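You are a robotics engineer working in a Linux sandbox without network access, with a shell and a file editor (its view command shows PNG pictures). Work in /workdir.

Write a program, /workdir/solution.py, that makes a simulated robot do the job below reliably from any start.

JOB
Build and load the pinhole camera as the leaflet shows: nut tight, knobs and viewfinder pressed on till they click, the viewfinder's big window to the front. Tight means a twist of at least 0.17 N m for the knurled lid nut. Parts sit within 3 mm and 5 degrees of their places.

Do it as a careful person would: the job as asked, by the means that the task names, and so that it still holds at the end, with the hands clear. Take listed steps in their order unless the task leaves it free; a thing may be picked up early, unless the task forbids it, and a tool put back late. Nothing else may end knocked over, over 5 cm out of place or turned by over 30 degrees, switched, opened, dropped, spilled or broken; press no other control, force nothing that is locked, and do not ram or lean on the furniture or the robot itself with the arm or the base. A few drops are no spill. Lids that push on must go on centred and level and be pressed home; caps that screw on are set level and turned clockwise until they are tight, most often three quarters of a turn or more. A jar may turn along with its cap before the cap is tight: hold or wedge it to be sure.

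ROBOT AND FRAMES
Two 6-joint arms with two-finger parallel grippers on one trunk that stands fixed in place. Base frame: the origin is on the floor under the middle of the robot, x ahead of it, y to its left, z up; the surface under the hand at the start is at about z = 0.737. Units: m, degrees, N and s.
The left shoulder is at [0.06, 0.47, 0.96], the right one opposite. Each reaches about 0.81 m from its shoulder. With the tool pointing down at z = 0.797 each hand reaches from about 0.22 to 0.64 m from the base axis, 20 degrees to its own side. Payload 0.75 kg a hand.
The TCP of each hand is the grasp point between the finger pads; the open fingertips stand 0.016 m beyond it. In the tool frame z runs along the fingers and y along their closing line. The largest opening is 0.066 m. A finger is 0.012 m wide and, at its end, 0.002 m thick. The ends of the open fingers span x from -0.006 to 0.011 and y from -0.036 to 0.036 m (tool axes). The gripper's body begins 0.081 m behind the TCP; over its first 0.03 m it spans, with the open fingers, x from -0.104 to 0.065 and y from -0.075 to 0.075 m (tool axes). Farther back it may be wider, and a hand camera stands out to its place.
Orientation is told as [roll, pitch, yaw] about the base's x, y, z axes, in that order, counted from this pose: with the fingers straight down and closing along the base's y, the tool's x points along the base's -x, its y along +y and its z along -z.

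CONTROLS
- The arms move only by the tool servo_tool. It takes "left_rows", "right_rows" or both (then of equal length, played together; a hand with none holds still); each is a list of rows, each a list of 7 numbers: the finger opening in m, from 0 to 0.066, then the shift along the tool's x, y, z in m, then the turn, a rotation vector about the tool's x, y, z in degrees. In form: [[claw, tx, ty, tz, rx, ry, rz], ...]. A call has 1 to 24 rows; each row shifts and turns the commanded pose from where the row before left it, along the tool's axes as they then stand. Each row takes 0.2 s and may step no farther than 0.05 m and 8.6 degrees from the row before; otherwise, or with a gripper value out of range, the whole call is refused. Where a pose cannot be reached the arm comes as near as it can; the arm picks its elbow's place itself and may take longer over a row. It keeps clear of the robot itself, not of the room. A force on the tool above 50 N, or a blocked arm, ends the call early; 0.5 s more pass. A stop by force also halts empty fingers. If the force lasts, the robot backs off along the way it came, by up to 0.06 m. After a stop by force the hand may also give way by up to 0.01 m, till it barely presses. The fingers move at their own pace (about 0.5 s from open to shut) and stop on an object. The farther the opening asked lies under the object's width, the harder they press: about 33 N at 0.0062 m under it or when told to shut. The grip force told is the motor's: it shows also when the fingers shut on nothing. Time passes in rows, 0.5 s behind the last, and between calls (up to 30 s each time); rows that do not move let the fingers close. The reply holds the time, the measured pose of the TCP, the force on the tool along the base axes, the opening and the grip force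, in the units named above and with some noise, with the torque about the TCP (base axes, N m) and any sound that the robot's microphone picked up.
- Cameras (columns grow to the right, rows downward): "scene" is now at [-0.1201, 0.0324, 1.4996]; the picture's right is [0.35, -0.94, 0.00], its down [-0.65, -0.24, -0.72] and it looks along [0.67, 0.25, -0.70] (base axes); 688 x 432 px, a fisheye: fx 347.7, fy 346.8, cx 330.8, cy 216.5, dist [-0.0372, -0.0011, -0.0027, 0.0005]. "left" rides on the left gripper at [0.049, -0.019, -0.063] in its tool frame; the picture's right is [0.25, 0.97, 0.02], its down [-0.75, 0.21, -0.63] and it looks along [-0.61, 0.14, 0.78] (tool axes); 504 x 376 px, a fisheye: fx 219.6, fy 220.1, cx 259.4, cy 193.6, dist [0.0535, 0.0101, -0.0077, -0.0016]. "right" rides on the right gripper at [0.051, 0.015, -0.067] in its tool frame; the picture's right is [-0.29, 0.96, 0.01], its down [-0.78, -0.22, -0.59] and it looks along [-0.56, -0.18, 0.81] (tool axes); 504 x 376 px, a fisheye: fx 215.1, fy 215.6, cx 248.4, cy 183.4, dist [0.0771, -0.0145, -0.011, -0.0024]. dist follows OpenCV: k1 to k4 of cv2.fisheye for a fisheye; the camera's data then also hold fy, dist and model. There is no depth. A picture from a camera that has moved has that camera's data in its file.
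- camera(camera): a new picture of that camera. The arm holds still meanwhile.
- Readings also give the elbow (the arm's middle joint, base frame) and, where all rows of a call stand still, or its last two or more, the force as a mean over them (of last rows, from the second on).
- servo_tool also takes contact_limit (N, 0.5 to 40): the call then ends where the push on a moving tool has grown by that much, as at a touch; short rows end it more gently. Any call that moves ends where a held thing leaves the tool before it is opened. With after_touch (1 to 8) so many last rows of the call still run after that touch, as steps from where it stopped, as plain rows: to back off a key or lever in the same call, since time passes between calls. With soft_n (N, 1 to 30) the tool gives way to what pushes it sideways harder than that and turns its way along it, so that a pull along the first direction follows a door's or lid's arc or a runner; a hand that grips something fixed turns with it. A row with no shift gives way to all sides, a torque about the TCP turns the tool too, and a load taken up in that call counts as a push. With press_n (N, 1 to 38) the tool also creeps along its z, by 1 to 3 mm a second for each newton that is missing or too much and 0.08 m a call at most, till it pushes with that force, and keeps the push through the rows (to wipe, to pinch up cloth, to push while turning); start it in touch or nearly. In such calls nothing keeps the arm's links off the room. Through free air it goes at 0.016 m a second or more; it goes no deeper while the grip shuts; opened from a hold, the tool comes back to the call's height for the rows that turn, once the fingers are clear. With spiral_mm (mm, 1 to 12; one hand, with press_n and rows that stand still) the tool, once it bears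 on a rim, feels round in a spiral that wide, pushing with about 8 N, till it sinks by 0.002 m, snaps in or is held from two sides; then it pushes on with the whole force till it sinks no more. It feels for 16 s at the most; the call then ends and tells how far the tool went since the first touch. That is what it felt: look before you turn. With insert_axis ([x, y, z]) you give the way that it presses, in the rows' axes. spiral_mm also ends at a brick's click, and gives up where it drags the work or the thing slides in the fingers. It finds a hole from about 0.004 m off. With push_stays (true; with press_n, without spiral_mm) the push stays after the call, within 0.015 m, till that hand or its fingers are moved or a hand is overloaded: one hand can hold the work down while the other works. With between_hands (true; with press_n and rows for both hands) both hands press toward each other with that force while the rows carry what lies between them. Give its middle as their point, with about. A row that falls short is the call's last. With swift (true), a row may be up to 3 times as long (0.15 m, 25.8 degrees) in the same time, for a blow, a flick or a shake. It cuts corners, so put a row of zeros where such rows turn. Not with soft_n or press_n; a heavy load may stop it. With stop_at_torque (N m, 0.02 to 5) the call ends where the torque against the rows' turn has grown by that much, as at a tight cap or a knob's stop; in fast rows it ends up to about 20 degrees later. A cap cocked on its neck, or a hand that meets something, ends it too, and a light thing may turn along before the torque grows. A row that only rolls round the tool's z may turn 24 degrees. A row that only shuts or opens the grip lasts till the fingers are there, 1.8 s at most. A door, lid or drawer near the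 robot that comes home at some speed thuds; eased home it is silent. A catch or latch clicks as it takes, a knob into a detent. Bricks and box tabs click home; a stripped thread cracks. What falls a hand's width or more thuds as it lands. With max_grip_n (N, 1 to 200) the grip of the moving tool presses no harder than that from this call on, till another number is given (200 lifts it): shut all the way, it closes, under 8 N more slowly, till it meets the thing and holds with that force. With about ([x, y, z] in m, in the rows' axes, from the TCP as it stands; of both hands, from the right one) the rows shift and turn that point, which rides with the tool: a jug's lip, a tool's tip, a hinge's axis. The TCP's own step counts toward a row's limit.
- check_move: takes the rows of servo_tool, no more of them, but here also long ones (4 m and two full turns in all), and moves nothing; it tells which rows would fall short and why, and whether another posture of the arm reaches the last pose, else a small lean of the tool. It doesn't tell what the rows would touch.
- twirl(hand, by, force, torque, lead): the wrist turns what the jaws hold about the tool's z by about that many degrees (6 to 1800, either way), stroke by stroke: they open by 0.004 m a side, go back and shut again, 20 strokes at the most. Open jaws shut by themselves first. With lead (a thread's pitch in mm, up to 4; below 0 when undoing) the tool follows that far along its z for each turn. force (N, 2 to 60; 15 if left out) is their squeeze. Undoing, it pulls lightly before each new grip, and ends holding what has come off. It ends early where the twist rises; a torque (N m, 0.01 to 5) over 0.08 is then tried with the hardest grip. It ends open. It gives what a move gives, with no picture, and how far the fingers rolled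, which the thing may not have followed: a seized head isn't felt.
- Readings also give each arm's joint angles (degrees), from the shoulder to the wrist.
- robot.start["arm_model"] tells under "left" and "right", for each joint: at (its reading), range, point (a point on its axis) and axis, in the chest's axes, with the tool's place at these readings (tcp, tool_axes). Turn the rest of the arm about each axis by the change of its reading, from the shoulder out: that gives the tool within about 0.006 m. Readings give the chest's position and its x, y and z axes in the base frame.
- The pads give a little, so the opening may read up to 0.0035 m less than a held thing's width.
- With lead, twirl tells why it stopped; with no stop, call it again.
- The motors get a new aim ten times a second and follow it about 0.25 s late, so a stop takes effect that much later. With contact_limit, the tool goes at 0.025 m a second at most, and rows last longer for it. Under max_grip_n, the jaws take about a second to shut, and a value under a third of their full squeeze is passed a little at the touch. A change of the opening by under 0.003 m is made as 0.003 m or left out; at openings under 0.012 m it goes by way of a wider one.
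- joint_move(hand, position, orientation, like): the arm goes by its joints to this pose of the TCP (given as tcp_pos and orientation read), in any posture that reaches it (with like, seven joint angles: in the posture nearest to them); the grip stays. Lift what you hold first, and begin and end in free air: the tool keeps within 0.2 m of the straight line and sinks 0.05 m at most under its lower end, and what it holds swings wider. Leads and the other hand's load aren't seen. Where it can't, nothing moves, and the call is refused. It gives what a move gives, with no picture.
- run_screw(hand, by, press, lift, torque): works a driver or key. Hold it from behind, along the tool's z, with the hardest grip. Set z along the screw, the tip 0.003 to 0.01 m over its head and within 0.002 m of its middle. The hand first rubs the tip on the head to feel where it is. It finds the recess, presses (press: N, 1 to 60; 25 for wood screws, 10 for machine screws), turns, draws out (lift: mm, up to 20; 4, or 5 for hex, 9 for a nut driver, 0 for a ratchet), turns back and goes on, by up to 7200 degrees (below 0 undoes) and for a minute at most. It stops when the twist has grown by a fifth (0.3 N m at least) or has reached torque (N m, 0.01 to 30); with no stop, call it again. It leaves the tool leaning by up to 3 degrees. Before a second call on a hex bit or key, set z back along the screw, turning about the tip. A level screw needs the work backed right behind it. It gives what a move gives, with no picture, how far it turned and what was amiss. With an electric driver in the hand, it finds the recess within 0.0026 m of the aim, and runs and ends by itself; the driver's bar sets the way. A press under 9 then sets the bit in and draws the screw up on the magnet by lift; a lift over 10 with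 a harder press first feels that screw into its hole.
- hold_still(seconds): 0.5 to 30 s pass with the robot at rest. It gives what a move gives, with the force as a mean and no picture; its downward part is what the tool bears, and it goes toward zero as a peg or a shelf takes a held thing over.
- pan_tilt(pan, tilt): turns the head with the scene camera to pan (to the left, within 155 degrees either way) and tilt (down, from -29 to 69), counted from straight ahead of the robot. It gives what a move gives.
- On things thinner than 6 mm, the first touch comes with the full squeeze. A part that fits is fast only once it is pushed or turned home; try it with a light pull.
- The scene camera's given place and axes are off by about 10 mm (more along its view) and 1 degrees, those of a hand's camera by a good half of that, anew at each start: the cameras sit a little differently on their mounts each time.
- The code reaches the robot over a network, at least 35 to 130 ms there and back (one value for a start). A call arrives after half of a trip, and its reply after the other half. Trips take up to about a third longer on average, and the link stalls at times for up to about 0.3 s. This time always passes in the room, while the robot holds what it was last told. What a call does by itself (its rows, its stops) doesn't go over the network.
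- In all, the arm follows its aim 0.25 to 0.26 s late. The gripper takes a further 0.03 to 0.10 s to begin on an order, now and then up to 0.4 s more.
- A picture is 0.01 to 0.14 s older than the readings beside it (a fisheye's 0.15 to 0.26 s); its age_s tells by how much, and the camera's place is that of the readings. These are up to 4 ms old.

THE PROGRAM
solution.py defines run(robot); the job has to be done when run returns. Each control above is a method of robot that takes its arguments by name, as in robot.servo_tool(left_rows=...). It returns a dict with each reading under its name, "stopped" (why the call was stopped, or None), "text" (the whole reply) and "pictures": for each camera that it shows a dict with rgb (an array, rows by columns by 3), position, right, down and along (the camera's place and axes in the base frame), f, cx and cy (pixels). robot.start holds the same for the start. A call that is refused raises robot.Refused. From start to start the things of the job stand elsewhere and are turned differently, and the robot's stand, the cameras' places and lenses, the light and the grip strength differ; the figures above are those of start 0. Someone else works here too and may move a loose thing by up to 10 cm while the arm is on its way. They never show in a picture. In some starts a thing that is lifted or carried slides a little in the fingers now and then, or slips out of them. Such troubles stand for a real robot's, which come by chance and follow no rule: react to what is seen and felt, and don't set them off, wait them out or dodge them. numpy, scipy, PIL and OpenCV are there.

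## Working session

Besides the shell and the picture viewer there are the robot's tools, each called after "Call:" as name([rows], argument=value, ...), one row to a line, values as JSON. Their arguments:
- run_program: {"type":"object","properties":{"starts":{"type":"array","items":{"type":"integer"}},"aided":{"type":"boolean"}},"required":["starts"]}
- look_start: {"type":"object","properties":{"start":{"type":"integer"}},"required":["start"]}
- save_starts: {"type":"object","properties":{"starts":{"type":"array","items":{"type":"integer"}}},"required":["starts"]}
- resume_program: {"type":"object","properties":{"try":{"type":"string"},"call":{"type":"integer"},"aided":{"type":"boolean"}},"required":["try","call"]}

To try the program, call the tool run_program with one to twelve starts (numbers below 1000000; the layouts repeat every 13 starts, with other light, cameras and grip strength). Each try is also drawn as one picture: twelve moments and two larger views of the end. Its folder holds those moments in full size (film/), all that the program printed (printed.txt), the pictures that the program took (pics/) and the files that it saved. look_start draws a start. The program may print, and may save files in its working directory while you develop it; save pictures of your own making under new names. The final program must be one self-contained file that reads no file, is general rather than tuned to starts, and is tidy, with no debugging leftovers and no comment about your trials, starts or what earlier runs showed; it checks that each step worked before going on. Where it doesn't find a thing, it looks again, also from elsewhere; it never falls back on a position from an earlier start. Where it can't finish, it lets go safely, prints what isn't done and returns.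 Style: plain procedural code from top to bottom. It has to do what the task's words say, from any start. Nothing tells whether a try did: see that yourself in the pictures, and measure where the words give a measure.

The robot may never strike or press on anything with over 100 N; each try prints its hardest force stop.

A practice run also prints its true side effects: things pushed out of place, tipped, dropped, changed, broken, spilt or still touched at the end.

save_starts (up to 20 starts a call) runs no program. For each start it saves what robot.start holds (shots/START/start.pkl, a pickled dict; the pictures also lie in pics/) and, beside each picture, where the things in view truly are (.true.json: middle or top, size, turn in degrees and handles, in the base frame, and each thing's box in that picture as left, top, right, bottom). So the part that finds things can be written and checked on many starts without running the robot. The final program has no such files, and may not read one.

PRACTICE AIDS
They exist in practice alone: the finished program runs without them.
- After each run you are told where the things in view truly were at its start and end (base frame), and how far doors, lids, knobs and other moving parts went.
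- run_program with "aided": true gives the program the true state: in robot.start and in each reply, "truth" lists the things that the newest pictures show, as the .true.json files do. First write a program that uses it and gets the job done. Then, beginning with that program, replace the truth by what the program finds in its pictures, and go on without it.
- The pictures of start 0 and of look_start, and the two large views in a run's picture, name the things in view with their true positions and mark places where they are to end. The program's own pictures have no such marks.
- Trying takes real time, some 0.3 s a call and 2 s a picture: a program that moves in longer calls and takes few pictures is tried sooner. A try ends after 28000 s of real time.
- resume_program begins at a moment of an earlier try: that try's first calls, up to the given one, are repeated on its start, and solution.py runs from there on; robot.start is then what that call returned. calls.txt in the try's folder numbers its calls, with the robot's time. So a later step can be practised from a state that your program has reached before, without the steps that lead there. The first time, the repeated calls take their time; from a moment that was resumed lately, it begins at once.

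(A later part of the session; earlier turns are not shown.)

```bash
cd /workdir && cat src/i_handle.py dev/harness.py dev/inject.py
```

```text
# ---------------------------------------------------------------- picking up and setting down

STRONG_REACH = 0.57             # from its shoulder, up to which an arm lifts the body with ease


def freedom(pose, shifts, turns, about=(0, 0, 0), axes=np.eye(3)):
    """Steps (mm and degrees, along given axes) that a pose may take; the turns are about a point of its own frame."""
    lever = -pose[:3, :3] @ about
    steps = [np.append(axis * size * MM, 0 * X) for axis, size in zip(axes.T, shifts)]
    return np.array(steps + [np.append(np.cross(axis, lever), axis) * size * DEG for axis, size in zip(axes.T, turns)]).T


def surroundings(job, name):
    """All other things, as (shape, pose) pairs."""
    held = {job[hand]["holds"]: tool_pose(job, hand) @ job[hand]["held"] for hand in HANDS if job[hand]["holds"]}
    return [(job["shapes"][other], pose) for other, pose in {**job["places"], **held}.items() if other != name]


def refit(job, views, name, pose, steps, enough=0.7, tries=8):
    """The best fit of a thing's edges near a pose, from several starts if the first is poor."""
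    best = None
    for guess in np.random.default_rng(1).normal(size=(tries, steps.shape[1])) * np.linspace(0, 1.5, tries)[:, None] ** 0.5:
        found = fit_edges(views, job["shapes"][name], moved(pose, steps @ guess), steps, surroundings(job, name), (10, 6, 3, 2), pose)
        if best is None or found["share"] > best["share"] + 0.02:
            best = found
        if best["share"] > enough:
            break
    return best


def update_place(job, views, name, spread=4, enough=SEEN):
    """Fit a resting thing near its known place. Gives whether it is there. A part in a holder keeps the place of its nest."""
    pose, middle = job["places"][name], job["shapes"][name]["middle"]
    found = refit(job, views, name, pose, freedom(pose, (spread, spread, 1.5 * len(views)), (0.4, 0.4, spread)))
    note("  place", name, found["share"], found["count"], gap(pose, found["pose"])[:3] / MM, gap(pose, found["pose"])[3:] / DEG)
    if holder_of(job, name):
        return found["share"] > SEEN and length((apply(found["pose"], middle) - apply(pose, middle))[:2]) < 7 * MM
    if found["share"] > enough:
        job["places"][name] = found["pose"]
    return found["share"] > enough


def update_holder(job, views, holder):
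    """Fit a holder near its known place, by its colour too, and move what stands in it along. Gives whether it was seen."""
    before, inside = job["places"][holder], [name for name in job["places"] if holder_of(job, name) == holder]
    fits = [fit_resting(job, views, holder, before @ shift(0.011 * way), 3) for way in (0 * X, X, -X, Y, -Y)]
    job["places"][holder] = max(fits, key=merit)["pose"]
    seen = update_place(job, views, holder, 1.5)
    note("  holder moved", gap(before, job["places"][holder]) / UNITS)
    for name in inside:
        job["places"][name] = job["places"][holder] @ inv(before) @ job["places"][name]
    return seen


def update_held(job, views, hand):
    """Fit the pose of the held part in the fingers, and keep the fit if it is good."""
    arm, tool = job[hand], tool_pose(job, hand)
    pose = tool @ arm["held"]
    steps = freedom(pose, (2.5, 0.4, 1.5), (2.5, 3, 1), apply(inv(arm["held"]), PAD - 4 * MM * Z), tool[:3, :3])
    found = refit(job, views, arm["holds"], pose, steps, 0.6)
    note("  held", arm["holds"], found["share"], found["count"], gap(arm["held"], inv(tool) @ found["pose"])[:3] / MM, gap(arm["held"], inv(tool) @ found["pose"])[3:] / DEG)
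    if found["share"] > 0.8 * SEEN:
        arm["held"] = inv(tool) @ found["pose"]
    return found["share"] > 0.8 * SEEN


def squeezed(held, grasp):
    """The pose in the tool that a part takes when the pads centre and square it."""
    pinch = apply(held, grasp["pinch"])
    closing = held[:3, :3] @ grasp["closing"]
    return shift(pinch * (1, 0, 1)) @ turn(np.cross(closing, Y)) @ shift(-pinch) @ held


def close_on(job, hand, name, grasp, pose):
    """Shut the fingers on a part at a pose. Gives whether they hold it."""
    arm = job[hand]
    set_claw(job, hand, 0)
    pause(job, hand, 2)
    note("  closed", name, arm["width"] / MM, grasp["width"] / MM, gap(inv(grasp["pose"]), inv(tool_pose(job, hand)) @ pose)[:3] / MM)
    if abs(arm["width"] + 1.5 * MM - grasp["width"]) > 4 * MM:
        return False
    arm.update(holds=name, held=squeezed(inv(tool_pose(job, hand)) @ pose, grasp), taken_from=pose,
               held_width=grasp["width"], grip_width=arm["width"])
    job["places"].pop(name, None)
    return True


def still_holds(job, hand):
    arm = job[hand]
    return bool(arm["holds"]) and arm["width"] > max(0.2 * MM, min(0.5 * arm["grip_width"], arm["grip_width"] - 3 * MM))


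def rise(job, hand, height, pace=0.01):
    """Lift the tool straight up, in a second move if the first falls short. Gives whether nothing held it back."""
    goal = shift(height * Z) @ tool_pose(job, hand)
    return height <= 0 or glide(job, hand, goal, pace) and ((goal - tool_pose(job, hand))[2, 3] < 6 * MM or glide(job, hand, goal, pace))


def look_round(job, hand, posture, spins=(80, 50), count=1):
    """Go to a posture, taking some pictures with the hand turned aside and one there. None at all if the arm doesn't get there."""
    views = []
    for spin in () if posture is None else np.outer(spins, (1, -1) if posture[5] < 0 else (-1, 1)).ravel():
        turned = posture + np.eye(6)[5] * spin * DEG
        if len(views) < count and abs(turned[5]) < HIGHEST[5] and arm_clearance(job, hand, turned) > 8 * MM and travel(job, hand, turned):
            views.append(snap(job, hand))
    return views + [snap(job, hand)] if travel(job, hand, posture) else []


def come_down(job, hand, goal):
    """Lower the open fingers round a part, to a pose. Gives whether they got there."""
    glide(job, hand, shift(0.018 * Z) @ goal, 0.008)
    settle(job, hand, shift(0.018 * Z) @ goal, PAD, 1.2 * MM, 0, 3 * MM, 6)
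    if length(landing(job, hand, shift(0.018 * Z) @ goal, PAD)[1][:2]) > 4 * MM:
        return False
    glide(job, hand, shift(2 * MM * Z) @ goal, 0.005)
    settle(job, hand, goal, PAD, 1.2 * MM, 0, 1.1 * MM, 10)
    height, miss, _ = landing(job, hand, goal, PAD)
    note("  down", height / MM, miss[:2] / MM)
    return abs(height) < 3 * MM and length(miss[:2]) < 3.5 * MM


def holder_came_along(job, hand, holder):
    """Whether a holder hangs on the part that is being drawn out of it."""
    view, pose = snap(job, hand), job["places"][holder]
    nest = apply(inv(pose), job[hand]["taken_from"][:3, 3])
    step = (tool_pose(job, hand) @ job[hand]["held"] - job[hand]["taken_from"])[:3, 3]
    lifted = shift(step) @ pose
    resting = refit(job, [view], holder, pose, freedom(pose, (4, 4, 0.2), (0.1, 0.1, 4)))
    hanging = refit(job, [view], holder, lifted, freedom(lifted, (2, 2, 0.5), (5, 5, 3), nest), 0.75, 12)
    note("  came along", resting["share"], resting["count"], hanging["share"], (apply(hanging["pose"], nest) - apply(pose, nest))[2] / MM)
    return hanging["share"] > max(0.6, resting["share"] + 0.15) and (apply(hanging["pose"], nest) - apply(pose, nest))[2] > 0.6 * step[2]


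def levelled(pose, point):
    """A pose that lies nearly flat, turned about a point of its own frame to lie quite flat."""
    tilt = np.cross(pose[:3, 1] * np.sign(pose[2, 1]), Z)
    return moved(pose @ shift(point), np.append(0 * X, tilt * (length(tilt) < 3.5 * DEG))) @ shift(-point)


def pick(job, name, plan):
    """Pick a part up as planned, checking its place from just above. Gives whether the hand holds it."""
    hand, holder = plan["hand"], holder_of(job, name)
    make_way(job, hand)
    views = look_round(job, hand, angles_for(job, hand, shift(0.03 * Z) @ job["places"][name] @ plan["pose"]))
    enough = max(SEEN, SURE - 0.04 * max(1, job["forgotten"].count(name)))
    if not views or holder and not update_holder(job, views, holder) or not update_place(job, views, name, 4, enough):
        forget(job, name)
        return False
    pose = levelled(job["places"][name], plan["pinch"]) if plan["by_touch"] else job["places"][name]
    goal = shift(tips_too_low(job, pose @ plan["pose"], plan["opening"]) * Z) @ pose @ plan["pose"]
    set_claw(job, hand, plan["opening"])
    if come_down(job, hand, goal) and (not plan["by_touch"] or sink(job, hand, 8 * MM)) and close_on(job, hand, name, plan, pose):
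        rise(job, hand, 0.022 * (name != "body"), 0.004)
        if not (holder and still_holds(job, hand) and holder_came_along(job, hand, holder)):
            return still_holds(job, hand)
        glide(job, hand, goal, 0.004, free=False)
        job[hand]["holds"], job["places"][name] = None, pose
    set_claw(job, hand, plan["opening"])
    rise(job, hand, 0.03)
    set_claw(job, hand, OPEN)
    return False


def let_go(job, hand, height=0.035):
    """Open the fingers a little, higher up if something is in their way, then lift the hand clear and open it wide."""
    arm = job[hand]
    for tries_left in (2, 1, 0):
        set_claw(job, hand, release_opening(arm["held_width"]))
        if arm["width"] > arm["grip_width"] + 3 * MM or not tries_left:
            break
        set_claw(job, hand, 0)
        sink(job, hand, -4 * MM)
    arm["holds"] = None
    rise(job, hand, height)
    set_claw(job, hand, OPEN)


def set_down(job, hand, pose):
    """Stand the held thing on the table at a pose."""
    arm = job[hand]
    name, goal = arm["holds"], pose @ inv(arm["held"])
    above = angles_for(job, hand, shift(0.012 * Z) @ goal, 5 * DEG)
    if not travel(job, hand, above) or not still_holds(job, hand):
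        return False
    settle(job, hand, shift(0.008 * Z) @ goal, PAD, 2 * MM, 0, 2 * MM, 3)
    glide(job, hand, shift(-3 * MM * Z) @ goal, 0.003, free=False)
    job["places"][name] = shift(gap(goal, tool_pose(job, hand))[:3] * (1, 1, 0)) @ pose
    let_go(job, hand)
    return True


def free_spots(job, hand, name, pose, grasp, wanted):
    """Places on the table, nearest to a wanted one first, where a hand can stand a part that now rests at a pose."""
    upright = shift(*-pose[:2, 3], job["table"] - part_skin(job, name, pose)[:, 2].min()) @ pose
    opening = release_opening(grasp["width"])
    room = min(0.008, hand_room(job, hand, pose @ grasp["pose"], opening, name) - 2 * MM)
    points = np.mgrid[0.27:0.62:0.03, -0.5:0.51:0.03].reshape(2, -1).T
    for x, y in points[np.argsort(np.linalg.norm(points - wanted, axis=1))]:
        spots = [shift(x, y, 0) @ turn(Z * yaw * DEG) @ upright for yaw in range(0, 360, 30)]
        costs = [posture_cost(job, hand, spot @ grasp["pose"], 0.03) for spot in spots]
        for cost, spot in sorted(zip(costs, spots), key=lambda option: option[0])[:3]:
            skin = part_skin(job, name, spot)
            if cost < np.inf and skin[:, 0].min() > 0.26 and not crowded(job, name, spot, 0.035) and not at_work_spot(job, skin):
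                if hand_room(job, hand, spot @ grasp["pose"], opening, name) > room:
                    yield spot


def crowded(job, name, pose, room=0.015):
    """Whether a thing at a pose would lie too near, or on top of, another."""
    others = np.array([other[:3, 3] + 5 * MM * Z for key, other in job["places"].items() if key != name])
    return min(clearance(job, part_skin(job, name, pose), (name,)), distance_to(job["shapes"][name], pose, others).min()) < room


def at_work_spot(job, points):
    """Whether points lie where the body is worked on."""
    return bool(np.all(np.abs(apply(inv(job["work_spot"]), points[:, :3])[:, :2]) < (0.115, 0.06), 1).any())


def put_aside(job, hand, toward):
    """Stand the held thing on a free place toward one arm, on the face it was resting on. Gives whether that worked."""
    arm = job[hand]
    spots = free_spots(job, hand, arm["holds"], arm["taken_from"], grasp_of(job, hand), (0.38, -0.2 * SIDE[toward]))
    return any(still_holds(job, hand) and set_down(job, hand, spot) for _, spot in zip(range(5), spots))


def free_hand(job, hand):
    """Empty a hand: put aside what it holds, or open it if that has slipped out."""
    if job[hand]["holds"] and not put_aside(job, hand, hand) and not still_holds(job, hand):
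        note("LOST", job[hand]["holds"])
        job["last_seen"][job[hand]["holds"]], job[hand]["holds"] = tool_pose(job, hand)[:3, 3], None
        rise(job, hand, 0.02)
        set_claw(job, hand, OPEN)


def lay_down(job, hand):
    """As a last resort, lower what a hand holds straight down till it rests on something, and let it go."""
    if job[hand]["holds"]:
        for _ in range(40):
            if not glide(job, hand, shift(-0.012 * Z) @ tool_pose(job, hand), 0.004):
                break
        relax(job, hand)
        let_go(job, hand)


def move_part(job, name, plan, toward):
    """Pick a part up and stand it within easy reach of one arm, off the work spot. Gives whether that worked."""
    note("move", name, plan["hand"], float(plan["cost"]), lean_of(job["places"][name] @ plan["pose"]) / DEG, toward)
    return pick(job, name, plan) and put_aside(job, plan["hand"], toward)


def rakings(job, name):
    """Ways to draw a part toward an arm, with the shut fingers on it if it is flat, else behind it: hand, tool pose and stroke."""
    skin = part_skin(job, name, job["places"][name])
    middle, top = apply(job["places"][name], job["shapes"][name]["middle"]), np.percentile(skin[:, 2], 75)
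    flat, room = np.ptp(skin[:, 2]) < 0.016, min(4 * MM, clearance(job, skin, (name,)) - MM)
    for lean, side in sorted(np.mgrid[0:53:7.5, -90:91:30].reshape(2, -1).T, key=length):
        for hand, spin in [(hand, spin) for hand in nearest_first(middle) for spin in (0, 180, 90, -90)]:
            bearing = heading(middle - SHOULDER[hand]) + side * DEG
            away = turn(Z * bearing)[:3, 0]
            over = shift(*middle[:2], top + (6 if flat else -8) * MM) @ tool_axes(bearing, lean * DEG, spin * DEG) @ shift(-PAD)
            tools = (shift(behind * away) @ over for behind in np.arange(0, 0.08, 0.005))
            tool = next((tool for tool in tools if hand_room(job, hand, tool, 0, None) > 2 * MM), None)
            path = [shift(-drawn * away) for drawn in (0, 0.03, 0.06, 0.09)]
            if tool is not None and apply(path[-1], middle)[0] > 0.3 and all(
                    posture_cost(job, hand, step @ tool, 0.04) < np.inf and hand_room(job, hand, step @ tool, 0, name) > MM
                    and clearance(job, carried(step, skin), (name,)) > room for step in path):
                yield hand, tool, -0.09 * away - 0.014 * flat * Z


def rake(job, name):
    """Draw a part that no hand can pinch some way toward an arm, if one reaches it."""
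    for _, (hand, tool, stroke) in zip(range(3), rakings(job, name)):
        note("rake", name, hand, lean_of(tool) / DEG, stroke / MM)
        if make_way(job, hand) and travel(job, hand, angles_for(job, hand, shift(0.04 * Z) @ tool)):
            set_claw(job, hand, 0)
            if come_down(job, hand, tool) and sink(job, hand, MM - stroke[2]):
                glide(job, hand, shift(stroke) @ tool, 0.005, free=False, start=shift(stroke[2] * Z) @ tool)
            rise(job, hand, 0.04)
            set_claw(job, hand, OPEN)
            break


def carrying_cost(job, hand, grasp, goal, bend):
    """How awkward it is to take the body to a goal in some grasp; inf if the elbow would be bent by less than about an angle."""
    start, end = (angles_for(job, hand, pose @ grasp["pose"]) for pose in (job["places"]["body"], goal))
    strong = end is not None and min(start[2], end[2] + 6 * DEG) > bend
    return posture_cost(job, hand, goal @ grasp["pose"], 0.03) if strong else np.inf


def drag_body(job, hand):
    """Slide the held body by a free way to where its arm is strong enough, or as near to that as can be, and lift it there."""
    tool = tool_pose(job, hand)
    body, inward = tool @ job[hand]["held"], (SHOULDER[hand] - tool[:3, 3]) * (1, 1, 0)
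    room, steps = min(0.012, clearance(job, arm_skin(job, hand, job[hand]["q"])) - MM), [0 * X]
    for side in range(-75, 76, 15):
        for step in np.arange(0.02, 0.25, 0.02)[:, None] * apply(turn(Z * side * DEG), unit(inward)):
            q = angles_for(job, hand, shift(step) @ tool)
            if q is None or crowded(job, "body", shift(step) @ body, room) or clearance(job, arm_skin(job, hand, q)) < room:
                break
            steps.append(step)
    best = min(steps, key=lambda step: max(length(inward - step), STRONG_REACH) + 0.2 * length(step))
    note("  drag", best / MM, length(inward))
    glide(job, hand, shift(best + 0.01 * Z) @ tool, 0.008, start=shift(0.01 * Z) @ tool)
    rise(job, hand, 0.012 + (tool - tool_pose(job, hand))[2, 3], 0.004)


def move_body(job, goals):
    """Stand the body at the first of some poses that a hand can take it to. A stretched arm is weak, so it is the last choice."""
    for bend, goal in [(bend * DEG, goal) for bend in (58, 50, 0) for goal in goals]:
        plan = plan_grasp(job, "body", lambda hand, grasp: carrying_cost(job, hand, grasp, goal, bend))
        if plan:
            note("move to", goal[:2, 3] / MM, heading(goal[:, 0]) / DEG, bend / DEG, (plan["hand"], round(float(plan["cost"]), 2), round(lean_of(job["places"]["body"] @ plan["pose"]) / DEG)))
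            hand = plan["hand"]
            if pick(job, "body", plan):
                drag_body(job, hand)
                update_held(job, [snap(job, hand)], hand)
                if set_down(job, hand, goal) and not update_place(job, [snap(job, hand)], "body", 8):
                    forget(job, "body")
            break

# ================= dev harness
import pickle, time, traceback, copy
np.set_printoptions(suppress=True, linewidth=200, precision=2)
UNITS = np.repeat([MM, DEG], 3)
NAMES = {'pinhole camera body': 'body', 'film roll': 'film', 'empty spool': 'spool', 'frame mask': 'mask', 'pinhole plate': 'plate',
         'shutter slide': 'shutter', 'camera lid': 'lid', 'knurled lid nut': 'nut', 'winding knob': 'knob', 'viewfinder': 'finder',
         'slide holder': 'slide holder', 'knob holder': 'knob holder', 'camera leaflet': 'leaflet'}
DEV = {'n': 0, 'views': [], 'calls': [], 'truth': {}, 'notes': [], 'tag': None, 'states': {}}

class Spy:
    def __init__(s, robot):
        s.r = robot; s.start = robot.start; s.Refused = robot.Refused; s.see(robot.start)
    def see(s, r):
        DEV['last_truth'] = r.get('truth')
        for t in r.get('truth') or []:
            n = NAMES.get(t['name'], t['name'])
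            if n == 'knob':
                d = {k: length(np.array(DEV['truth'][k]['centre']) - t['centre']) if k in DEV['truth'] else 0.02 for k in ('knob', 'second knob')}
                n = min(d, key=d.get)
            DEV['truth'][n] = t
    def __getattr__(s, name):
        def call(**kw):
            drop = False
            if name == 'servo_tool' and DEV.get('armed'):
                key = [k for k in kw if 'rows' in k][0]; rows = kw[key]; cum = np.cumsum([length(np.array(x[1:4])) for x in rows])
                if rows[0][0] == 0 and cum[-1] > 0.1:
                    k = min(15, int(np.searchsorted(cum, RNG.uniform(0.02, 0.17))))
                    kw = {key: rows[:k + 1] + [[min(0.066, DEV['armed'][1] + 0.014)] + [0] * 6] * 4 + [[0] * 7] * 4}; drop = True
            r = getattr(s.r, name)(**kw); DEV['n'] += 1; s.see(r)
            if drop:
                note('INJECTED', DEV['armed'][0], k); r = dict(r, stopped='injected'); DEV['dropped'].append(DEV.pop('armed')[0])
            DEV['calls'].append((DEV['n'], name, kw, {k: v for k, v in r.items() if k != 'pictures'}))
            odd = {k: v for k, v in r.items() if k not in s.start and 'mean force' not in k and 'joints allow' not in k and k not in ('truth', 'taken', 'stops so far')}
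            if odd: note('  REPLY', name, str(odd)[:400])
            return r
        return call

def note(*a):
    DEV['notes'].append('%d %s' % (DEV['n'], ' '.join(('%.3g' % x if isinstance(x, float) else str(x)) for x in a)))
    with open('notes.txt', 'a') as f: f.write(DEV['notes'][-1] + '\n')
    if a[0] == '  closed' and INJECT:
        DEV['armed'] = (a[1], a[3] * MM) if a[1] not in DEV['dropped'] and a[1] == DEV.get('part', 'body') and a[1] in INJECT else None
    if a[0] == 'survey' and DEV['dropped'] and DEV['last_truth'] is not None:
        n = DEV['dropped'][-1]; note('  lies', [(k, t['centre'], t['tilt']) for k, t in DEV['truth'].items() if k.endswith(n.split()[-1])])
    DEV['surveys'] = 0 if a[0] == 'FITTED' else DEV.get('surveys', 0) + (a[0] == 'survey')
    DEV['tries'] = 0 if a[0] == 'FITTED' else DEV.get('tries', 0) + (a[0] in ('fetch', 'seat', 'move', 'bring body'))
    if a[0] != 'cpu' and (DEV['surveys'] > MOST_SURVEYS or DEV['tries'] > MOST_TRIES): raise StopRun()

RNG = np.random.default_rng()
INJECT = []
DEV['dropped'] = []
_fit_part, _tighten_nut = fit_part, tighten_nut
def fit_part(job, name):
    DEV.update(part=name, surveys=0, tries=0)
    try:
        return _fit_part(job, name)
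    except StopRun:
        if not INJECT or name == 'lid': raise
        DEV.update(surveys=0, tries=0); note('SKIPPED', name)
        for h in HANDS: free_hand(job, h)
        return True
def tighten_nut(job, attempt):
    return bool(INJECT) or _tighten_nut(job, attempt)
MOST_SURVEYS = 4
MOST_TRIES = 12
class StopRun(Exception): pass
def light(job):
    return copy.deepcopy({k: v for k, v in job.items() if k not in ('robot', 'shapes', 'reading', 'views', 'overview', 'sightings')})

_make_view = make_view
def make_view(job, camera, picture):
    v = _make_view(job, camera, picture); v['n'] = DEV['n']
    st = light(job); st['sightings'] = list(job['sightings'])
    DEV['views'].append({'n': DEV['n'], 'camera': camera, 'tag': DEV['tag'], 'picture': {k: x for k, x in picture.items() if k != 'rgb'}, 'job': st, 'truth': DEV['last_truth']})
    return v

def true_pose(job, name, t=None):
    t = t or DEV['truth'][name]
    return shift(t['centre']) @ turn(Z * t['yaw'] * DEG) @ turn(X * (np.pi if t['tilt'] > 150 else 0)) @ shift(-job['shapes'][name]['middle'])

def rel_truth(job, name):
    if not DEV['last_truth']: return ''
    b = DEV['truth']['body']
    B = shift(b['centre']) @ turn(Z * b['yaw'] * DEG) @ shift(np.array([0, 4, -45.5]) * MM * job['scale'])
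    want = np.array(SEATS[name][0]) * MM * job['scale'] + job['shapes'][name]['middle']
    ts = [t for t in DEV['last_truth'] if NAMES.get(t['name']) == name.replace('second ', '')]
    if not ts: return 'unseen'
    t = min(ts, key=lambda t: length(apply(inv(B), t['centre']) - want))
    return 'TRUE off %s yaw %d tilt %d' % ((apply(inv(B), t['centre']) - want) / MM, (t['yaw'] - b['yaw'] + 180) % 360 - 180, t['tilt'])

def against_truth(job):
    out = []
    for n, P in job['places'].items():
        ts = [t for k, t in DEV['truth'].items() if k.replace('second ', '') == n.replace('second ', '') and n != 'leaflet']
        if not ts: continue
        c = apply(P, job['shapes'][n]['middle']); t = min(ts, key=lambda t: length(c - t['centre']))
        yaw = 0 if n in ROUND else wrap(heading(P[:, 0]) - t['yaw'] * DEG) / DEG
        if n in ('mask', 'plate') or n in NESTS: yaw = (yaw + 90) % 180 - 90
        if length(c - t['centre']) > .012 or abs(yaw) > 6: out.append('WRONG %s %d mm %d deg' % (n, length(c - t['centre']) / MM, yaw))
    return out

def run(robot):
    t0 = time.process_time()
    try:
        main(Spy(robot))
    except StopRun:
        pass
    except Exception:
        note('CRASH', ' | '.join(l.strip() for l in traceback.format_exc().split('\n') if '^^' not in l)[-700:])
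    note('cpu', time.process_time() - t0)
    pickle.dump(DEV, open('dev.pkl', 'wb'))


INJECT = [n for n in RESTS if n != 'body' or RNG.random() < .6]
```

```bash
cd /workdir && cat /tmp/v4.py; cat dev/w.py; cat src/b_shapes.py; cat dev/ed.py
```

```text
exec(open('/workdir/dev/w.py').read())
note=lambda *a:None
PEGS = {"body": rod(0, -2.5, 2.9, TOP, 90.1, "brass"), "lid": rod(-29, 0, 3.3, LID, 13, "brass")}
def ev(job,views,name,pose,peg=None):
    peg=make_shape(peg or PEGS[name],job['scale'])
    f=fit_edges(views,peg,pose,freedom(pose,(.5,.5,.5),(.01,.01,.01)),[(job['shapes'][name],pose)]+surroundings(job,name),(2,2))
    c=apply(pose,peg['middle']); 
    out=[]
    for v in views:
        a=unit(c-v['pose'][:3,3]); r=unit(np.cross(a,Z)); d=np.cross(a,r); g=np.mgrid[-1:1:13j,-1:1:13j].reshape(2,-1).T*4.5*MM
        t=tones(sample(cv2.GaussianBlur(v['image'],(0,0),.8),project(v,c+g[:,:1]*r+g[:,1:]*d))); out.append(np.round(t.std(0)*100).astype(int).tolist())
    return round(f['share'],2),f['count'],out
for d in sorted(glob.glob('/workdir/runs/03[234]_start*')):
    if not os.path.exists(d+'/dev.pkl'): continue
    D=load(d)
    for l in [l for l in D['notes'] if ' spot ' in l and ("('lid'" in l or "('body'" in l)][:2]:
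        name='lid' if "('lid'" in l else 'body'
        job,v=getview(D,int(l.split()[0])); sp=np.array([float(x) for x in l[l.index('[')+1:l.index(']')].split()])*MM
        job['places'].pop(name,None)
        f=recognise(job,v,[name],sp,0.06)
        if not f: continue
        h=(36.7 if name=='body' else 4)*MM*job['scale']
        other=ev(job,[v],name,f['pose'],rod(29, 0, 3.3, LID, 13, "brass")) if name=='lid' else ev(job,[v],name,f['pose']@shift(h*Z)@turn(Y*np.pi)@shift(-h*Z))
        print(d[-11:],name,round(f['share'],2),ev(job,[v],name,f['pose']),other)
import sys,glob,pickle,time,json,os;sys.path.insert(0,'/workdir/dev')
for f in sorted(glob.glob('/workdir/src/*.py')): exec(compile(open(f).read(),f,'exec'))
_mv=make_view
exec(open('/workdir/dev/harness.py').read())
make_view=_mv
def note(*a): print(' '.join(('%.3g' % x if isinstance(x, float) else str(x)) for x in a))
from tile import tile
_s=open('/workdir/dev/v.py').read()
exec(_s[_s.index('def draw'):_s.index('def tpose')]+_s[_s.index('def refine'):]);F6=np.diag([.02]*3+[.1]*3)
def load(d):
    if not os.path.isdir(d): d=sorted(glob.glob('/workdir/runs/'+d.replace('_','_start')))[-1]
    D=pickle.load(open(d+'/dev.pkl','rb'));D['dir']=d
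    for c in('left','right','scene'):
        fs=sorted(glob.glob(d+'/pics/*_%s.png'%c),key=lambda f:int(os.path.basename(f).split('_')[0]))
        js=[json.load(open(f[:-3]+'json')) if os.path.exists(f[:-3]+'json') else None for f in fs];k=0
        for r in D['views']:
            if r['camera']==c:
                m=[i for i,j in enumerate(js) if j and all(j.get(x)==(list(r['picture'][x]) if x!='age_s' else r['picture'].get(x)) for x in('position','along','age_s'))]
                r['file']=fs[m[-1]] if m else fs[min(k+(r['n']>0),len(fs)-1)];k+=r['n']>0
    return D
def jobat(D,rec,final=False):
    job=copy.deepcopy(rec['job'])
    if final:
        last=D['views'][-1]['job']
        for h in HANDS:
            for k in('offsets','mount','fingers_seen'):job[h][k]=last[h][k]
        for k in('table','scale'):job[k]=last[k]
    job.setdefault('leaflet',(.8,0,0,.42));job.setdefault('dice',np.random.default_rng(0));job.setdefault('fitted',[]);job['sounds']='';job.setdefault('last_seen',{});job.setdefault('either_way',set())
    set_scale(job,job['scale']);return job
def getview(D,rec,final=False):
    if isinstance(rec,int): rec=[r for r in D['views'] if r['n']>=rec][0]
    job=jobat(D,rec,final)
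    rgb=np.ascontiguousarray(cv2.imread(rec['file'])[...,::-1])
    v=make_view(job,rec['camera'],{**rec['picture'],'rgb':rgb});v.update(n=rec['n'],tag=rec['tag'],truth=rec['truth'])
    return job,v
def pic(v,gam=.6,label=None,flip=True):
    im=(255*(v['rgb'][...,::-1]/255.)**gam).astype(np.uint8)
    if flip and v['camera']!='scene':im=im[::-1,::-1]
    im=im.copy();cv2.putText(im,label or '%s %s'%(v['n'],v['tag']),(3,14),0,.5,(0,255,0),1);return im
def virt(v,target,half,n=300,gam=.6,label=None,asp=1):
    p=v['pose'][:3,3];a=unit(np.array(target)-p);r=unit(np.cross(a,Z));d=np.cross(a,r)
    u,w=np.meshgrid(np.linspace(-half,half,n),np.linspace(-half*asp,half*asp,int(n*asp)))
    uv=project(v,np.array(target)+u[...,None]*r+w[...,None]*d).astype(np.float32)
    im=cv2.remap(np.ascontiguousarray(v['image'][...,::-1]),uv[...,0],uv[...,1],cv2.INTER_CUBIC)
    im=(255*np.clip(im*.85,0,1)**gam).astype(np.uint8)
    if label:cv2.putText(im,label,(3,14),0,.45,(0,120,0),1)
    return im
if os.path.exists('/tmp/a.png'):os.remove('/tmp/a.png')
RUNS=['012_1']+['013_%d'%k for k in(0,2,3,4,5,6,7,8,9,10,11,12)];RUNS[0],RUNS[1]=RUNS[1],RUNS[0]
def truthat(D,n,name):
    best=None
    for k,_,_,r in D['calls']:
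        for t in r.get('truth') or []:
            if NAMES.get(t['name'])==name and (best is None or abs(k-n)<best[0]):best=(abs(k-n),t)
def offset(D):
    job=jobat(D,D['views'][-1]);return apply(job['places']['body'],np.array([0,-4,45.5])*MM*job['scale'])-D['truth']['body']['centre']
def stateat(D,n):
    job=jobat(D,[v for v in D['views'] if v['n']<=n][-1])
    r=[c for c in D['calls'] if c[0]<=n and 'left_joint angles' in c[3]][-1][3]; take_reading(job,r); return job
def series(D,name,a,b):
    job=jobat(D,D['views'][-1]);last=None
    for k,_,_,r in D['calls']:
        ts={NAMES.get(t['name']):t for t in r.get('truth') or []}
        if a<=k<=b and name.replace('second ','') in ts and 'body' in ts:
            DEV['truth']=ts;DEV['last_truth']=r['truth'];s=rel_truth(job,name)[9:]
            if s!=last:print(k,s,end='; ')
            last=s
    print()
def sight_views(D,n):
    recs=[r for r in D['views'] if r['n']<=n][-3:]
    job=jobat(D,recs[-1]);hand=[h for h in HANDS if job[h]['holds']][0]
    recs=[r for r in recs if np.abs(r['job'][hand]['q']-job[hand]['q']).max()<.15*DEG and r['n']>n-14]
    return job,hand,[getview(D,r)[1] for r in recs]
def overlay(v,target,half,placed,n=400,label=None):
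    im=virt(v,target,half,n,label=label)
    p=v['pose'][:3,3];a=unit(np.array(target)-p);r=unit(np.cross(a,Z));d=np.cross(a,r)
    for (shape,pose,others),col in zip(placed,((0,255,0),(0,0,255),(255,0,0))):
        for w in apply(pose,outline(v,shape,pose,others)[0]):
            w=p+(w-p)*((target-p)@a)/((w-p)@a)-target
            cv2.circle(im,(int((w@r/half+1)*n/2),int((w@d/half+1)*n/2)),1,col,-1)
    return im
# ---------------------------------------------------------------- the kit's shapes, in mm at nominal size

PAINTS = {                      # colour relative to the table top
    "table": (0.92, 0.92, 0.92), "wood": (0.44, 0.32, 0.23), "hollow": (0.06, 0.04, 0.02), "brass": (0.6, 0.43, 0.12),
    "pale": (0.73, 0.6, 0.47), "steel": (0.25, 0.24, 0.24), "black": (0.18, 0.18, 0.18), "yellow": (0.79, 0.62, 0.14),
    "green": (0.25, 0.4, 0.29), "red": (0.5, 0.19, 0.17), "beech": (0.86, 0.71, 0.53), "oak": (0.68, 0.54, 0.37),
    "chrome": (0.7, 0.7, 0.7), "polished": (0.55, 0.38, 0.1), "shade": (0.26, 0.18, 0.08), "print": (0.6, 0.55, 0.5),
}
COLOURS = np.array(list(PAINTS.values()))
BLACK, CHROME = (list(PAINTS).index(paint) for paint in ("black", "chrome"))
GLOSSY = [list(PAINTS).index(paint) for paint in ("chrome", "polished", "print", "oak", "beech")]   # these may look dark or light
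TONE_SPREADS = np.array([(0.6, 0.12 + 0.2 * (r - g) / r, 0.12 + 0.3 * (g - b) / g) for r, g, b in COLOURS])
TONE_SPREADS[GLOSSY[:3]] = (1.2, 0.2, 0.2), (1.5, 0.25, 0.5), (1.0, 0.3, 0.4)
EDGE_NOISE = 0.35               # pixels
SEEN, SURE = 0.45, 0.65         # shares of an outline that have to be found
TOP = 72.0                      # the body's rim
LID = 8.0                       # the lid's thickness


def box(x0, x1, y0, y1, z0, z1, paint):
    return [(None, (x0, y0, z0), (x1, y1, z1), paint)]


def rod(x, y, radius, z0, z1, paint):
    return [(2, (x - radius, y - radius, z0), (x + radius, y + radius, z1), paint)]


def boss(z, radius, y0, y1, paint):
    return [(1, (-radius, y0, z - radius), (radius, y1, z + radius), paint)]


def opening(x0, x1, y0, y1, paint="hollow", layer=1):
    return box(x0, x1, y0, y1, TOP - 1, TOP + 0.02 * layer, paint)


def lid_hole(x, y, radius):
    return rod(x, y, radius, -0.02, LID + 0.02, "shade")


def mirrored(solids):
    return solids + [(axis, (-hi[0], *lo[1:]), (-lo[0], *hi[1:]), paint) for axis, lo, hi, paint in solids]


REEL_ENDS = rod(0, 0, 12.45, 0, 2, "black") + rod(0, 0, 12.45, 60, 62, "black") + rod(0, 0, 5.3, 61, 62.02, "hollow")
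SOLIDS = {
    "body": box(-75, 75, -28, 28, 1.4, TOP, "wood") + opening(-33, 33, -22.9, -7.15) + opening(-33, 33, 2.15, 23)
    + rod(0, -2.5, 2.9, TOP, 90.1, "brass") + box(31, 65.4, -28.3, -27, 15.4, 27.4, "brass")
    + mirrored(opening(42.6, 69.67, -7.5, 19.5) + opening(32, 42, 15.15, 23) + opening(41, 43, 15.15, 19.5)
               + opening(32, 35.56, 7.55, 11.47) + rod(56.35, -18.2, 1.8, TOP, 77.7, "brass")
               + opening(15.5, 19.1, -22.9, -17, "steel", 2) + opening(12.45, 16, -20.05, -17, "steel", 2)
               + box(14.1, 18, -35.8, -28, 16.1, 62.2, "pale") + box(10.6, 15, -35.8, -33.1, 16.1, 62.2, "pale")),
    "film": REEL_ENDS + rod(0, 0, 11.7, 2, 60, "yellow") + rod(0, 0, 11.8, 21.5, 40.5, "green"),
    "spool": REEL_ENDS + rod(0, 0, 6.4, 2, 60, "black"),
    "mask": mirrored(box(28.4, 35, -1.5, 1.5, 0, 64, "black")) + box(-35, 35, -1.5, 1.5, 60.5, 64, "black")
    + box(-35, 35, -1.5, 1.5, 0, 3.5, "black"),
    "plate": box(-15, 15, -0.8, 0.8, 0, 64, "brass") + boss(32, 5.8, -1, 1, "black"),
    "shutter": box(-13, 13, -2, 2, 0, 68, "red") + boss(51.6, 3.8, -7, -2, "brass"),
    "lid": box(-75, 75, -28, 28, 0, LID, "beech") + rod(-29, 0, 3.3, LID, 13, "brass") + lid_hole(0, -2.55, 3.2)
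    + mirrored(lid_hole(56, 5.85, 3.5) + lid_hole(56, -18.1, 2.55)),
    "nut": rod(0, 0, 10.85, 0, 11, "polished") + rod(0, 0, 3.2, -0.02, 11.02, "hollow"),
    "knob": rod(0, 0, 3.2, 0, 15, "chrome") + rod(0, 0, 7, 15, 17.7, "black") + rod(0, 0, 10.85, 17.7, 28, "black"),
    "finder": box(-8.85, 8.85, -13, 13, 7.7, 21, "chrome") + box(-8.8, 8.8, -12.9, 12.9, 0, 7.7, "chrome")
    + box(-7.5, 7.5, -13.2, -12, 8.8, 19.3, "black") + boss(13.8, 3.1, 12, 13.2, "black"),
    "slide holder": box(-45, 45, -62, 62, 0, 16, "oak"),
    "knob holder": box(-42, 42, -18, 18, 0, 18, "oak"),
}
SOLIDS["second knob"] = SOLIDS["knob"]


def make_shape(solids, scale):
    """Solids in metres (boxes, and rods along an axis), with points along all their edges."""
    solids = [(axis, np.array(lo) * scale * MM, np.array(hi) * scale * MM, list(PAINTS).index(p)) for axis, lo, hi, p in solids]
    lows, highs = np.array([s[1] for s in solids]), np.array([s[2] for s in solids])
    low, high = lows.min(0), highs.max(0)
    spacing = float(np.clip(length(high - low) / 80, 0.8 * MM, 2 * MM))
    points, ways = [], []
    for axis, lo, hi, _ in solids:
        if axis is not None:
            along, radius = np.eye(3)[axis], (hi[0] - lo[0]) / 2
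            a = np.linspace(0, 2 * np.pi, max(12, int(2 * np.pi * radius / spacing)), endpoint=False)[:, None]
            out = np.cos(a) * X + np.sin(a) * np.cross(along, X)
            for sign in (-1, 1):
                points.append((lo + hi + sign * along * (hi - lo)) / 2 + radius * out)
                ways.append(np.cross(along, out))
            continue
        for k in range(3):
            count = int(np.ceil((hi[k] - lo[k]) / spacing))
            for first in (lo, hi):
                for second in (lo, hi):
                    p = np.zeros((count, 3))
                    p[:, k] = lo[k] + (np.arange(count) + 0.5) / count * (hi[k] - lo[k])
                    p[:, k - 1], p[:, k - 2] = first[k - 1], second[k - 2]
                    points.append(p)
                    ways.append(np.tile(np.eye(3)[k], (count, 1)))
    return {"solids": solids, "low": low, "high": high, "middle": (low + high) / 2, "radius": length(high - low) / 2 + MM,
            "centres": (lows + highs) / 2, "halves": (highs - lows) / 2, "round": np.array([s[0] == 2 for s in solids]),
            "spacing": spacing, "edge_points": np.vstack(points), "edge_ways": np.vstack(ways)}
import os;os.chdir('/workdir')
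def sub(f,*pairs):
    s=open(f).read()
    for a,b in zip(pairs[::2],pairs[1::2]):
        assert a in s,(f,a); s=s.replace(a,b)
    open(f,'w').write(s)
def between(f,a,b,new):
    s=open(f).read();i=s.index(a);j=s.index(b,i) if b else len(s);open(f,'w').write(s[:i]+new+s[j:])
```

```bash
cd /workdir && cat src/c_vision.py
```

```text
# ---------------------------------------------------------------- cameras and ray casting

def project(view, points):
    """Pixels of points in a fisheye view."""
    p = apply(inv(view["pose"]), points)
    off = np.hypot(p[..., 0], p[..., 1]) + 1e-12
    angle = np.arctan2(off, p[..., 2])
    bent = angle * np.polyval([*view["dist"][::-1], 1], np.minimum(angle, 1.4) ** 2) / off
    return np.stack([view["cx"] + view["f"] * bent * p[..., 0], view["cy"] + view["fy"] * bent * p[..., 1]], -1)


def rays(view, pixels):
    """Directions in which the pixels of a view look."""
    pixels = np.asarray(pixels, float)
    x = (pixels[..., 0] - view["cx"]) / view["f"]
    y = (pixels[..., 1] - view["cy"]) / view["fy"]
    bent = np.hypot(x, y) + 1e-12
    table = np.linspace(0, 1.4, 300)
    angle = np.interp(bent, table * np.polyval([*view["dist"][::-1], 1], table ** 2), table)
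    side = np.sin(angle) / bent
    return np.stack([x * side, y * side, np.cos(angle)], -1) @ view["pose"][:3, :3].T


def on_level(view, pixels, height):
    """Where the pixels' rays meet a level plane."""
    eye, way = view["pose"][:3, 3], rays(view, pixels)
    return eye + way * ((height - eye[2]) / np.minimum(way[..., 2:], -1e-3))


def sample(image, pixels):
    pixels = np.asarray(pixels, np.float32)
    flat = pixels.ndim == 2
    values = cv2.remap(image, pixels[None] if flat else pixels, None, cv2.INTER_LINEAR, borderMode=cv2.BORDER_CONSTANT)
    return values[0] if flat else values


def cast(shape, eye, ways):
    """Distance and paint of the first solid of a shape that each ray meets (inf and -1 for none)."""
    depth = np.full(len(ways), np.inf)
    paint = np.full(len(ways), -1)
    w = np.where(np.abs(ways) < 1e-9, 1e-9, ways).T.copy()
    for axis, low, high, colour in shape["solids"]:
        near, far = -np.inf, np.inf
        for k in range(3) if axis is None else [axis]:
            a, b = (low[k] - eye[k]) / w[k], (high[k] - eye[k]) / w[k]
            near, far = np.maximum(near, np.minimum(a, b)), np.minimum(far, np.maximum(a, b))
        if axis is not None:
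            e, k = eye - (low + high) / 2, 3 - axis
            flat = w[0] ** 2 + w[k] ** 2
            middle = -(e[0] * w[0] + e[k] * w[k]) / flat
            square = middle ** 2 - (e[0] ** 2 + e[k] ** 2 - (high[0] - low[0]) ** 2 / 4) / flat
            half = np.where(square > 0, np.sqrt(np.abs(square)), -1.0)
            near, far = np.maximum(near, middle - half), np.minimum(far, middle + half)
        hit = (near < far) & (near > 0) & (near < depth)
        depth[hit], paint[hit] = near[hit], colour
    return depth, paint


def cast_all(view, placed, pixels):
    """Distance, paint and number of the nearest of several (shape, pose) pairs at each pixel."""
    eye, ways = view["pose"][:3, 3], rays(view, pixels)
    depth = np.full(len(ways), np.inf)
    paint = np.zeros(len(ways), int)
    owner = np.full(len(ways), -1)
    for number, (shape, pose) in enumerate(placed):
        middle = apply(pose, shape["middle"]) - eye
        close = np.flatnonzero(middle @ middle - (ways @ middle) ** 2 < shape["radius"] ** 2)
        if len(close):
            d, p = cast(shape, apply(inv(pose), eye), ways[close] @ pose[:3, :3])
            nearer = d < depth[close]
            depth[close[nearer]], paint[close[nearer]], owner[close[nearer]] = d[nearer], p[nearer], number
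    return depth, paint, owner


# ---------------------------------------------------------------- fitting a shape to the edges in a picture

def outline(view, shape, pose, others):
    """The edge points of a shape that should show in a view: points, picture normals, colour steps (zero for any)."""
    eye = apply(inv(pose), view["pose"][:3, 3])
    points, along = [shape["edge_points"]], [shape["edge_ways"]]
    for axis, low, high, _ in shape["solids"]:
        centre, radius = (low[:2] + high[:2]) / 2, (high[0] - low[0]) / 2
        away = length(eye[:2] - centre)
        heights = np.arange(low[2] + shape["spacing"] / 2, high[2], shape["spacing"])
        if axis == 2 and away > radius and len(heights):
            for sign in (-1, 1):
                a = heading(eye[:2] - centre) + sign * np.arccos(radius / away)
                points.append(np.append(centre + radius * np.array([np.cos(a), np.sin(a)]), 0) + heights[:, None] * Z)
                along.append(np.tile(Z, (len(heights), 1)))
    points, along = np.vstack(points), np.vstack(along)
    pixels = project(view, apply(pose, points))
    normals = unit(project(view, apply(pose, points + 1e-4 * along)) - pixels)[:, ::-1] * (1, -1)
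    fingers = ndimage.map_coordinates(view["fingers"], pixels.T[::-1], order=0, cval=np.inf)
    free = (sample(view["free"], pixels) > 0.99) & (fingers > np.linalg.norm(points - eye, axis=1) + 3 * MM)
    points, pixels, normals = points[free], pixels[free], normals[free]
    n = len(points)
    probes = np.vstack([pixels + k * normals for k in (-0.02, 0.02, -1.3, 1.3)])
    depth, paint, _ = (a.reshape(4, n) for a in cast_all(view, [(shape, pose), *others], probes))
    own = np.abs(depth[:2].min(0) - np.linalg.norm(points - eye, axis=1)) < 0.7 * MM
    step = COLOURS[paint[1]] - COLOURS[paint[0]]
    unknown = np.isin(paint[:2], GLOSSY).any(0) & ((np.linalg.norm(step, axis=1) < 0.62) | (paint[:2] == 0).any(0))
    unknown |= np.isfinite(fingers[free]) | ((paint[:2] == 0).sum(0) == 1) & ~in_work_area(on_level(view, pixels, view["table"]))
    shows = own & (unknown | (np.linalg.norm(step, axis=1) > 0.12)) & (paint[0] == paint[2]) & (paint[1] == paint[3])
    return points[shows], normals[shows], np.where(unknown[:, None], 0, step)[shows]


def edge_peaks(view, pixels, normals, steps, reach):
    """Along each normal, the places (in pixels) and strengths of colour steps like the expected one."""
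    offsets = np.arange(-reach - 1.5, reach + 1.75, 0.5)
    path = pixels[:, None] + offsets[:, None] * normals[:, None]
    sideways = (normals[:, ::-1] * (1, -1))[:, None]
    colour = sum(sample(view["image"], path + k * sideways) for k in (-1.2, 0, 1.2)) / 3
    slope = colour[:, 4:] + colour[:, 3:-1] - colour[:, 1:-3] - colour[:, :-4]
    size, whole = np.linalg.norm(steps, axis=1)[:, None], np.linalg.norm(slope, axis=2) + 1e-6
    match = np.where(size > 0, np.einsum("nkc,nc->nk", slope, steps) / np.maximum(size, 1e-6), whole)
    alike = np.clip(match / whole, 0, 1)[:, 1:-1]
    before, here, after = match[:, :-2], match[:, 1:-1], match[:, 2:]
    peak = (here > before) & (here >= after) & (sample(view["free"], path)[:, 3:-3] > 0.99)
    place = offsets[3:-3] + np.clip(0.25 * (after - before) / np.maximum(2 * here - before - after, 1e-9), -0.25, 0.25)
    strength = np.clip(np.where(size > 0, (here - 0.04) / (0.6 * size + 1e-6), (here - 0.07) / 0.2), 0, 1) * alike ** 2 * peak
    best = np.argsort(-strength, axis=1)[:, :4]
    return np.take_along_axis(place, best, 1), np.take_along_axis(strength, best, 1)


def measure_edges(view, shape, pose, others, reach):
    """For each point of the outline: the edges near it, their strengths, and how it moves with the pose."""
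    points, normals, steps = outline(view, shape, pose, others)
    if not len(points):
        return np.zeros((0, 4)), np.zeros((0, 4)), np.zeros((0, 6))
    world = apply(pose, points)
    pixels = project(view, world)
    pull = np.column_stack([np.sum((project(view, world + 1e-5 * e) - pixels) * normals, 1) / 1e-5 for e in (X, Y, Z)])
    return *edge_peaks(view, pixels, normals, steps, reach), np.hstack([pull, np.cross(world - pose[:3, 3], pull)])


def fit_edges(views, shape, pose, freedom, others=(), reaches=(8, 4, 2), centre=None):
    """Fit a shape's pose to views. The columns of freedom are the steps (one sigma each) it may take from centre.

    Gives the pose, the share of the outline that was found, and the information matrix of the fit."""
    centre = pose if centre is None else centre
    amount = np.linalg.lstsq(freedom, gap(centre, pose), rcond=None)[0]
    found = {"pose": pose, "share": 0.0, "count": 0, "information": np.zeros((6, 6))}
    for reach in reaches:
        place, strength, full = (np.vstack(a) for a in zip(*(measure_edges(v, shape, pose, others, reach) for v in views)))
        if len(place) < 12:
            return {**found, "share": 0.0}
        slopes = full @ freedom
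        worth = min(1.0, 150 / len(place)) / EDGE_NOISE ** 2
        change = np.zeros(len(amount))
        for width in reach * np.array([0.8, 0.6, 0.45, 0.35, 0.3, 0.3]):
            miss = place - (slopes @ change)[:, None]
            vote = strength * np.exp(-0.5 * (miss / width) ** 2)
            total = vote.sum(1)
            target = (vote * place).sum(1) / (total + 1e-9)
            weight = total / (total + 0.3) * worth / max(1.0, width) ** 2
            normal_matrix = slopes.T @ (slopes * weight[:, None]) + np.eye(len(amount))
            change = np.linalg.solve(normal_matrix, slopes.T @ (weight * target) - amount)
        amount = amount + change
        pose = moved(centre, freedom @ amount)
        miss = place - (slopes @ change)[:, None]
        hit = (np.minimum(2.5 * strength, 1) * np.exp(-0.5 * (miss / (0.8 if len(views) == 1 else 1.2)) ** 2)).max(1)
        found = {"pose": pose, "share": float(hit.mean()), "count": len(place), "information": full.T @ (full * weight[:, None])}
    return found
```

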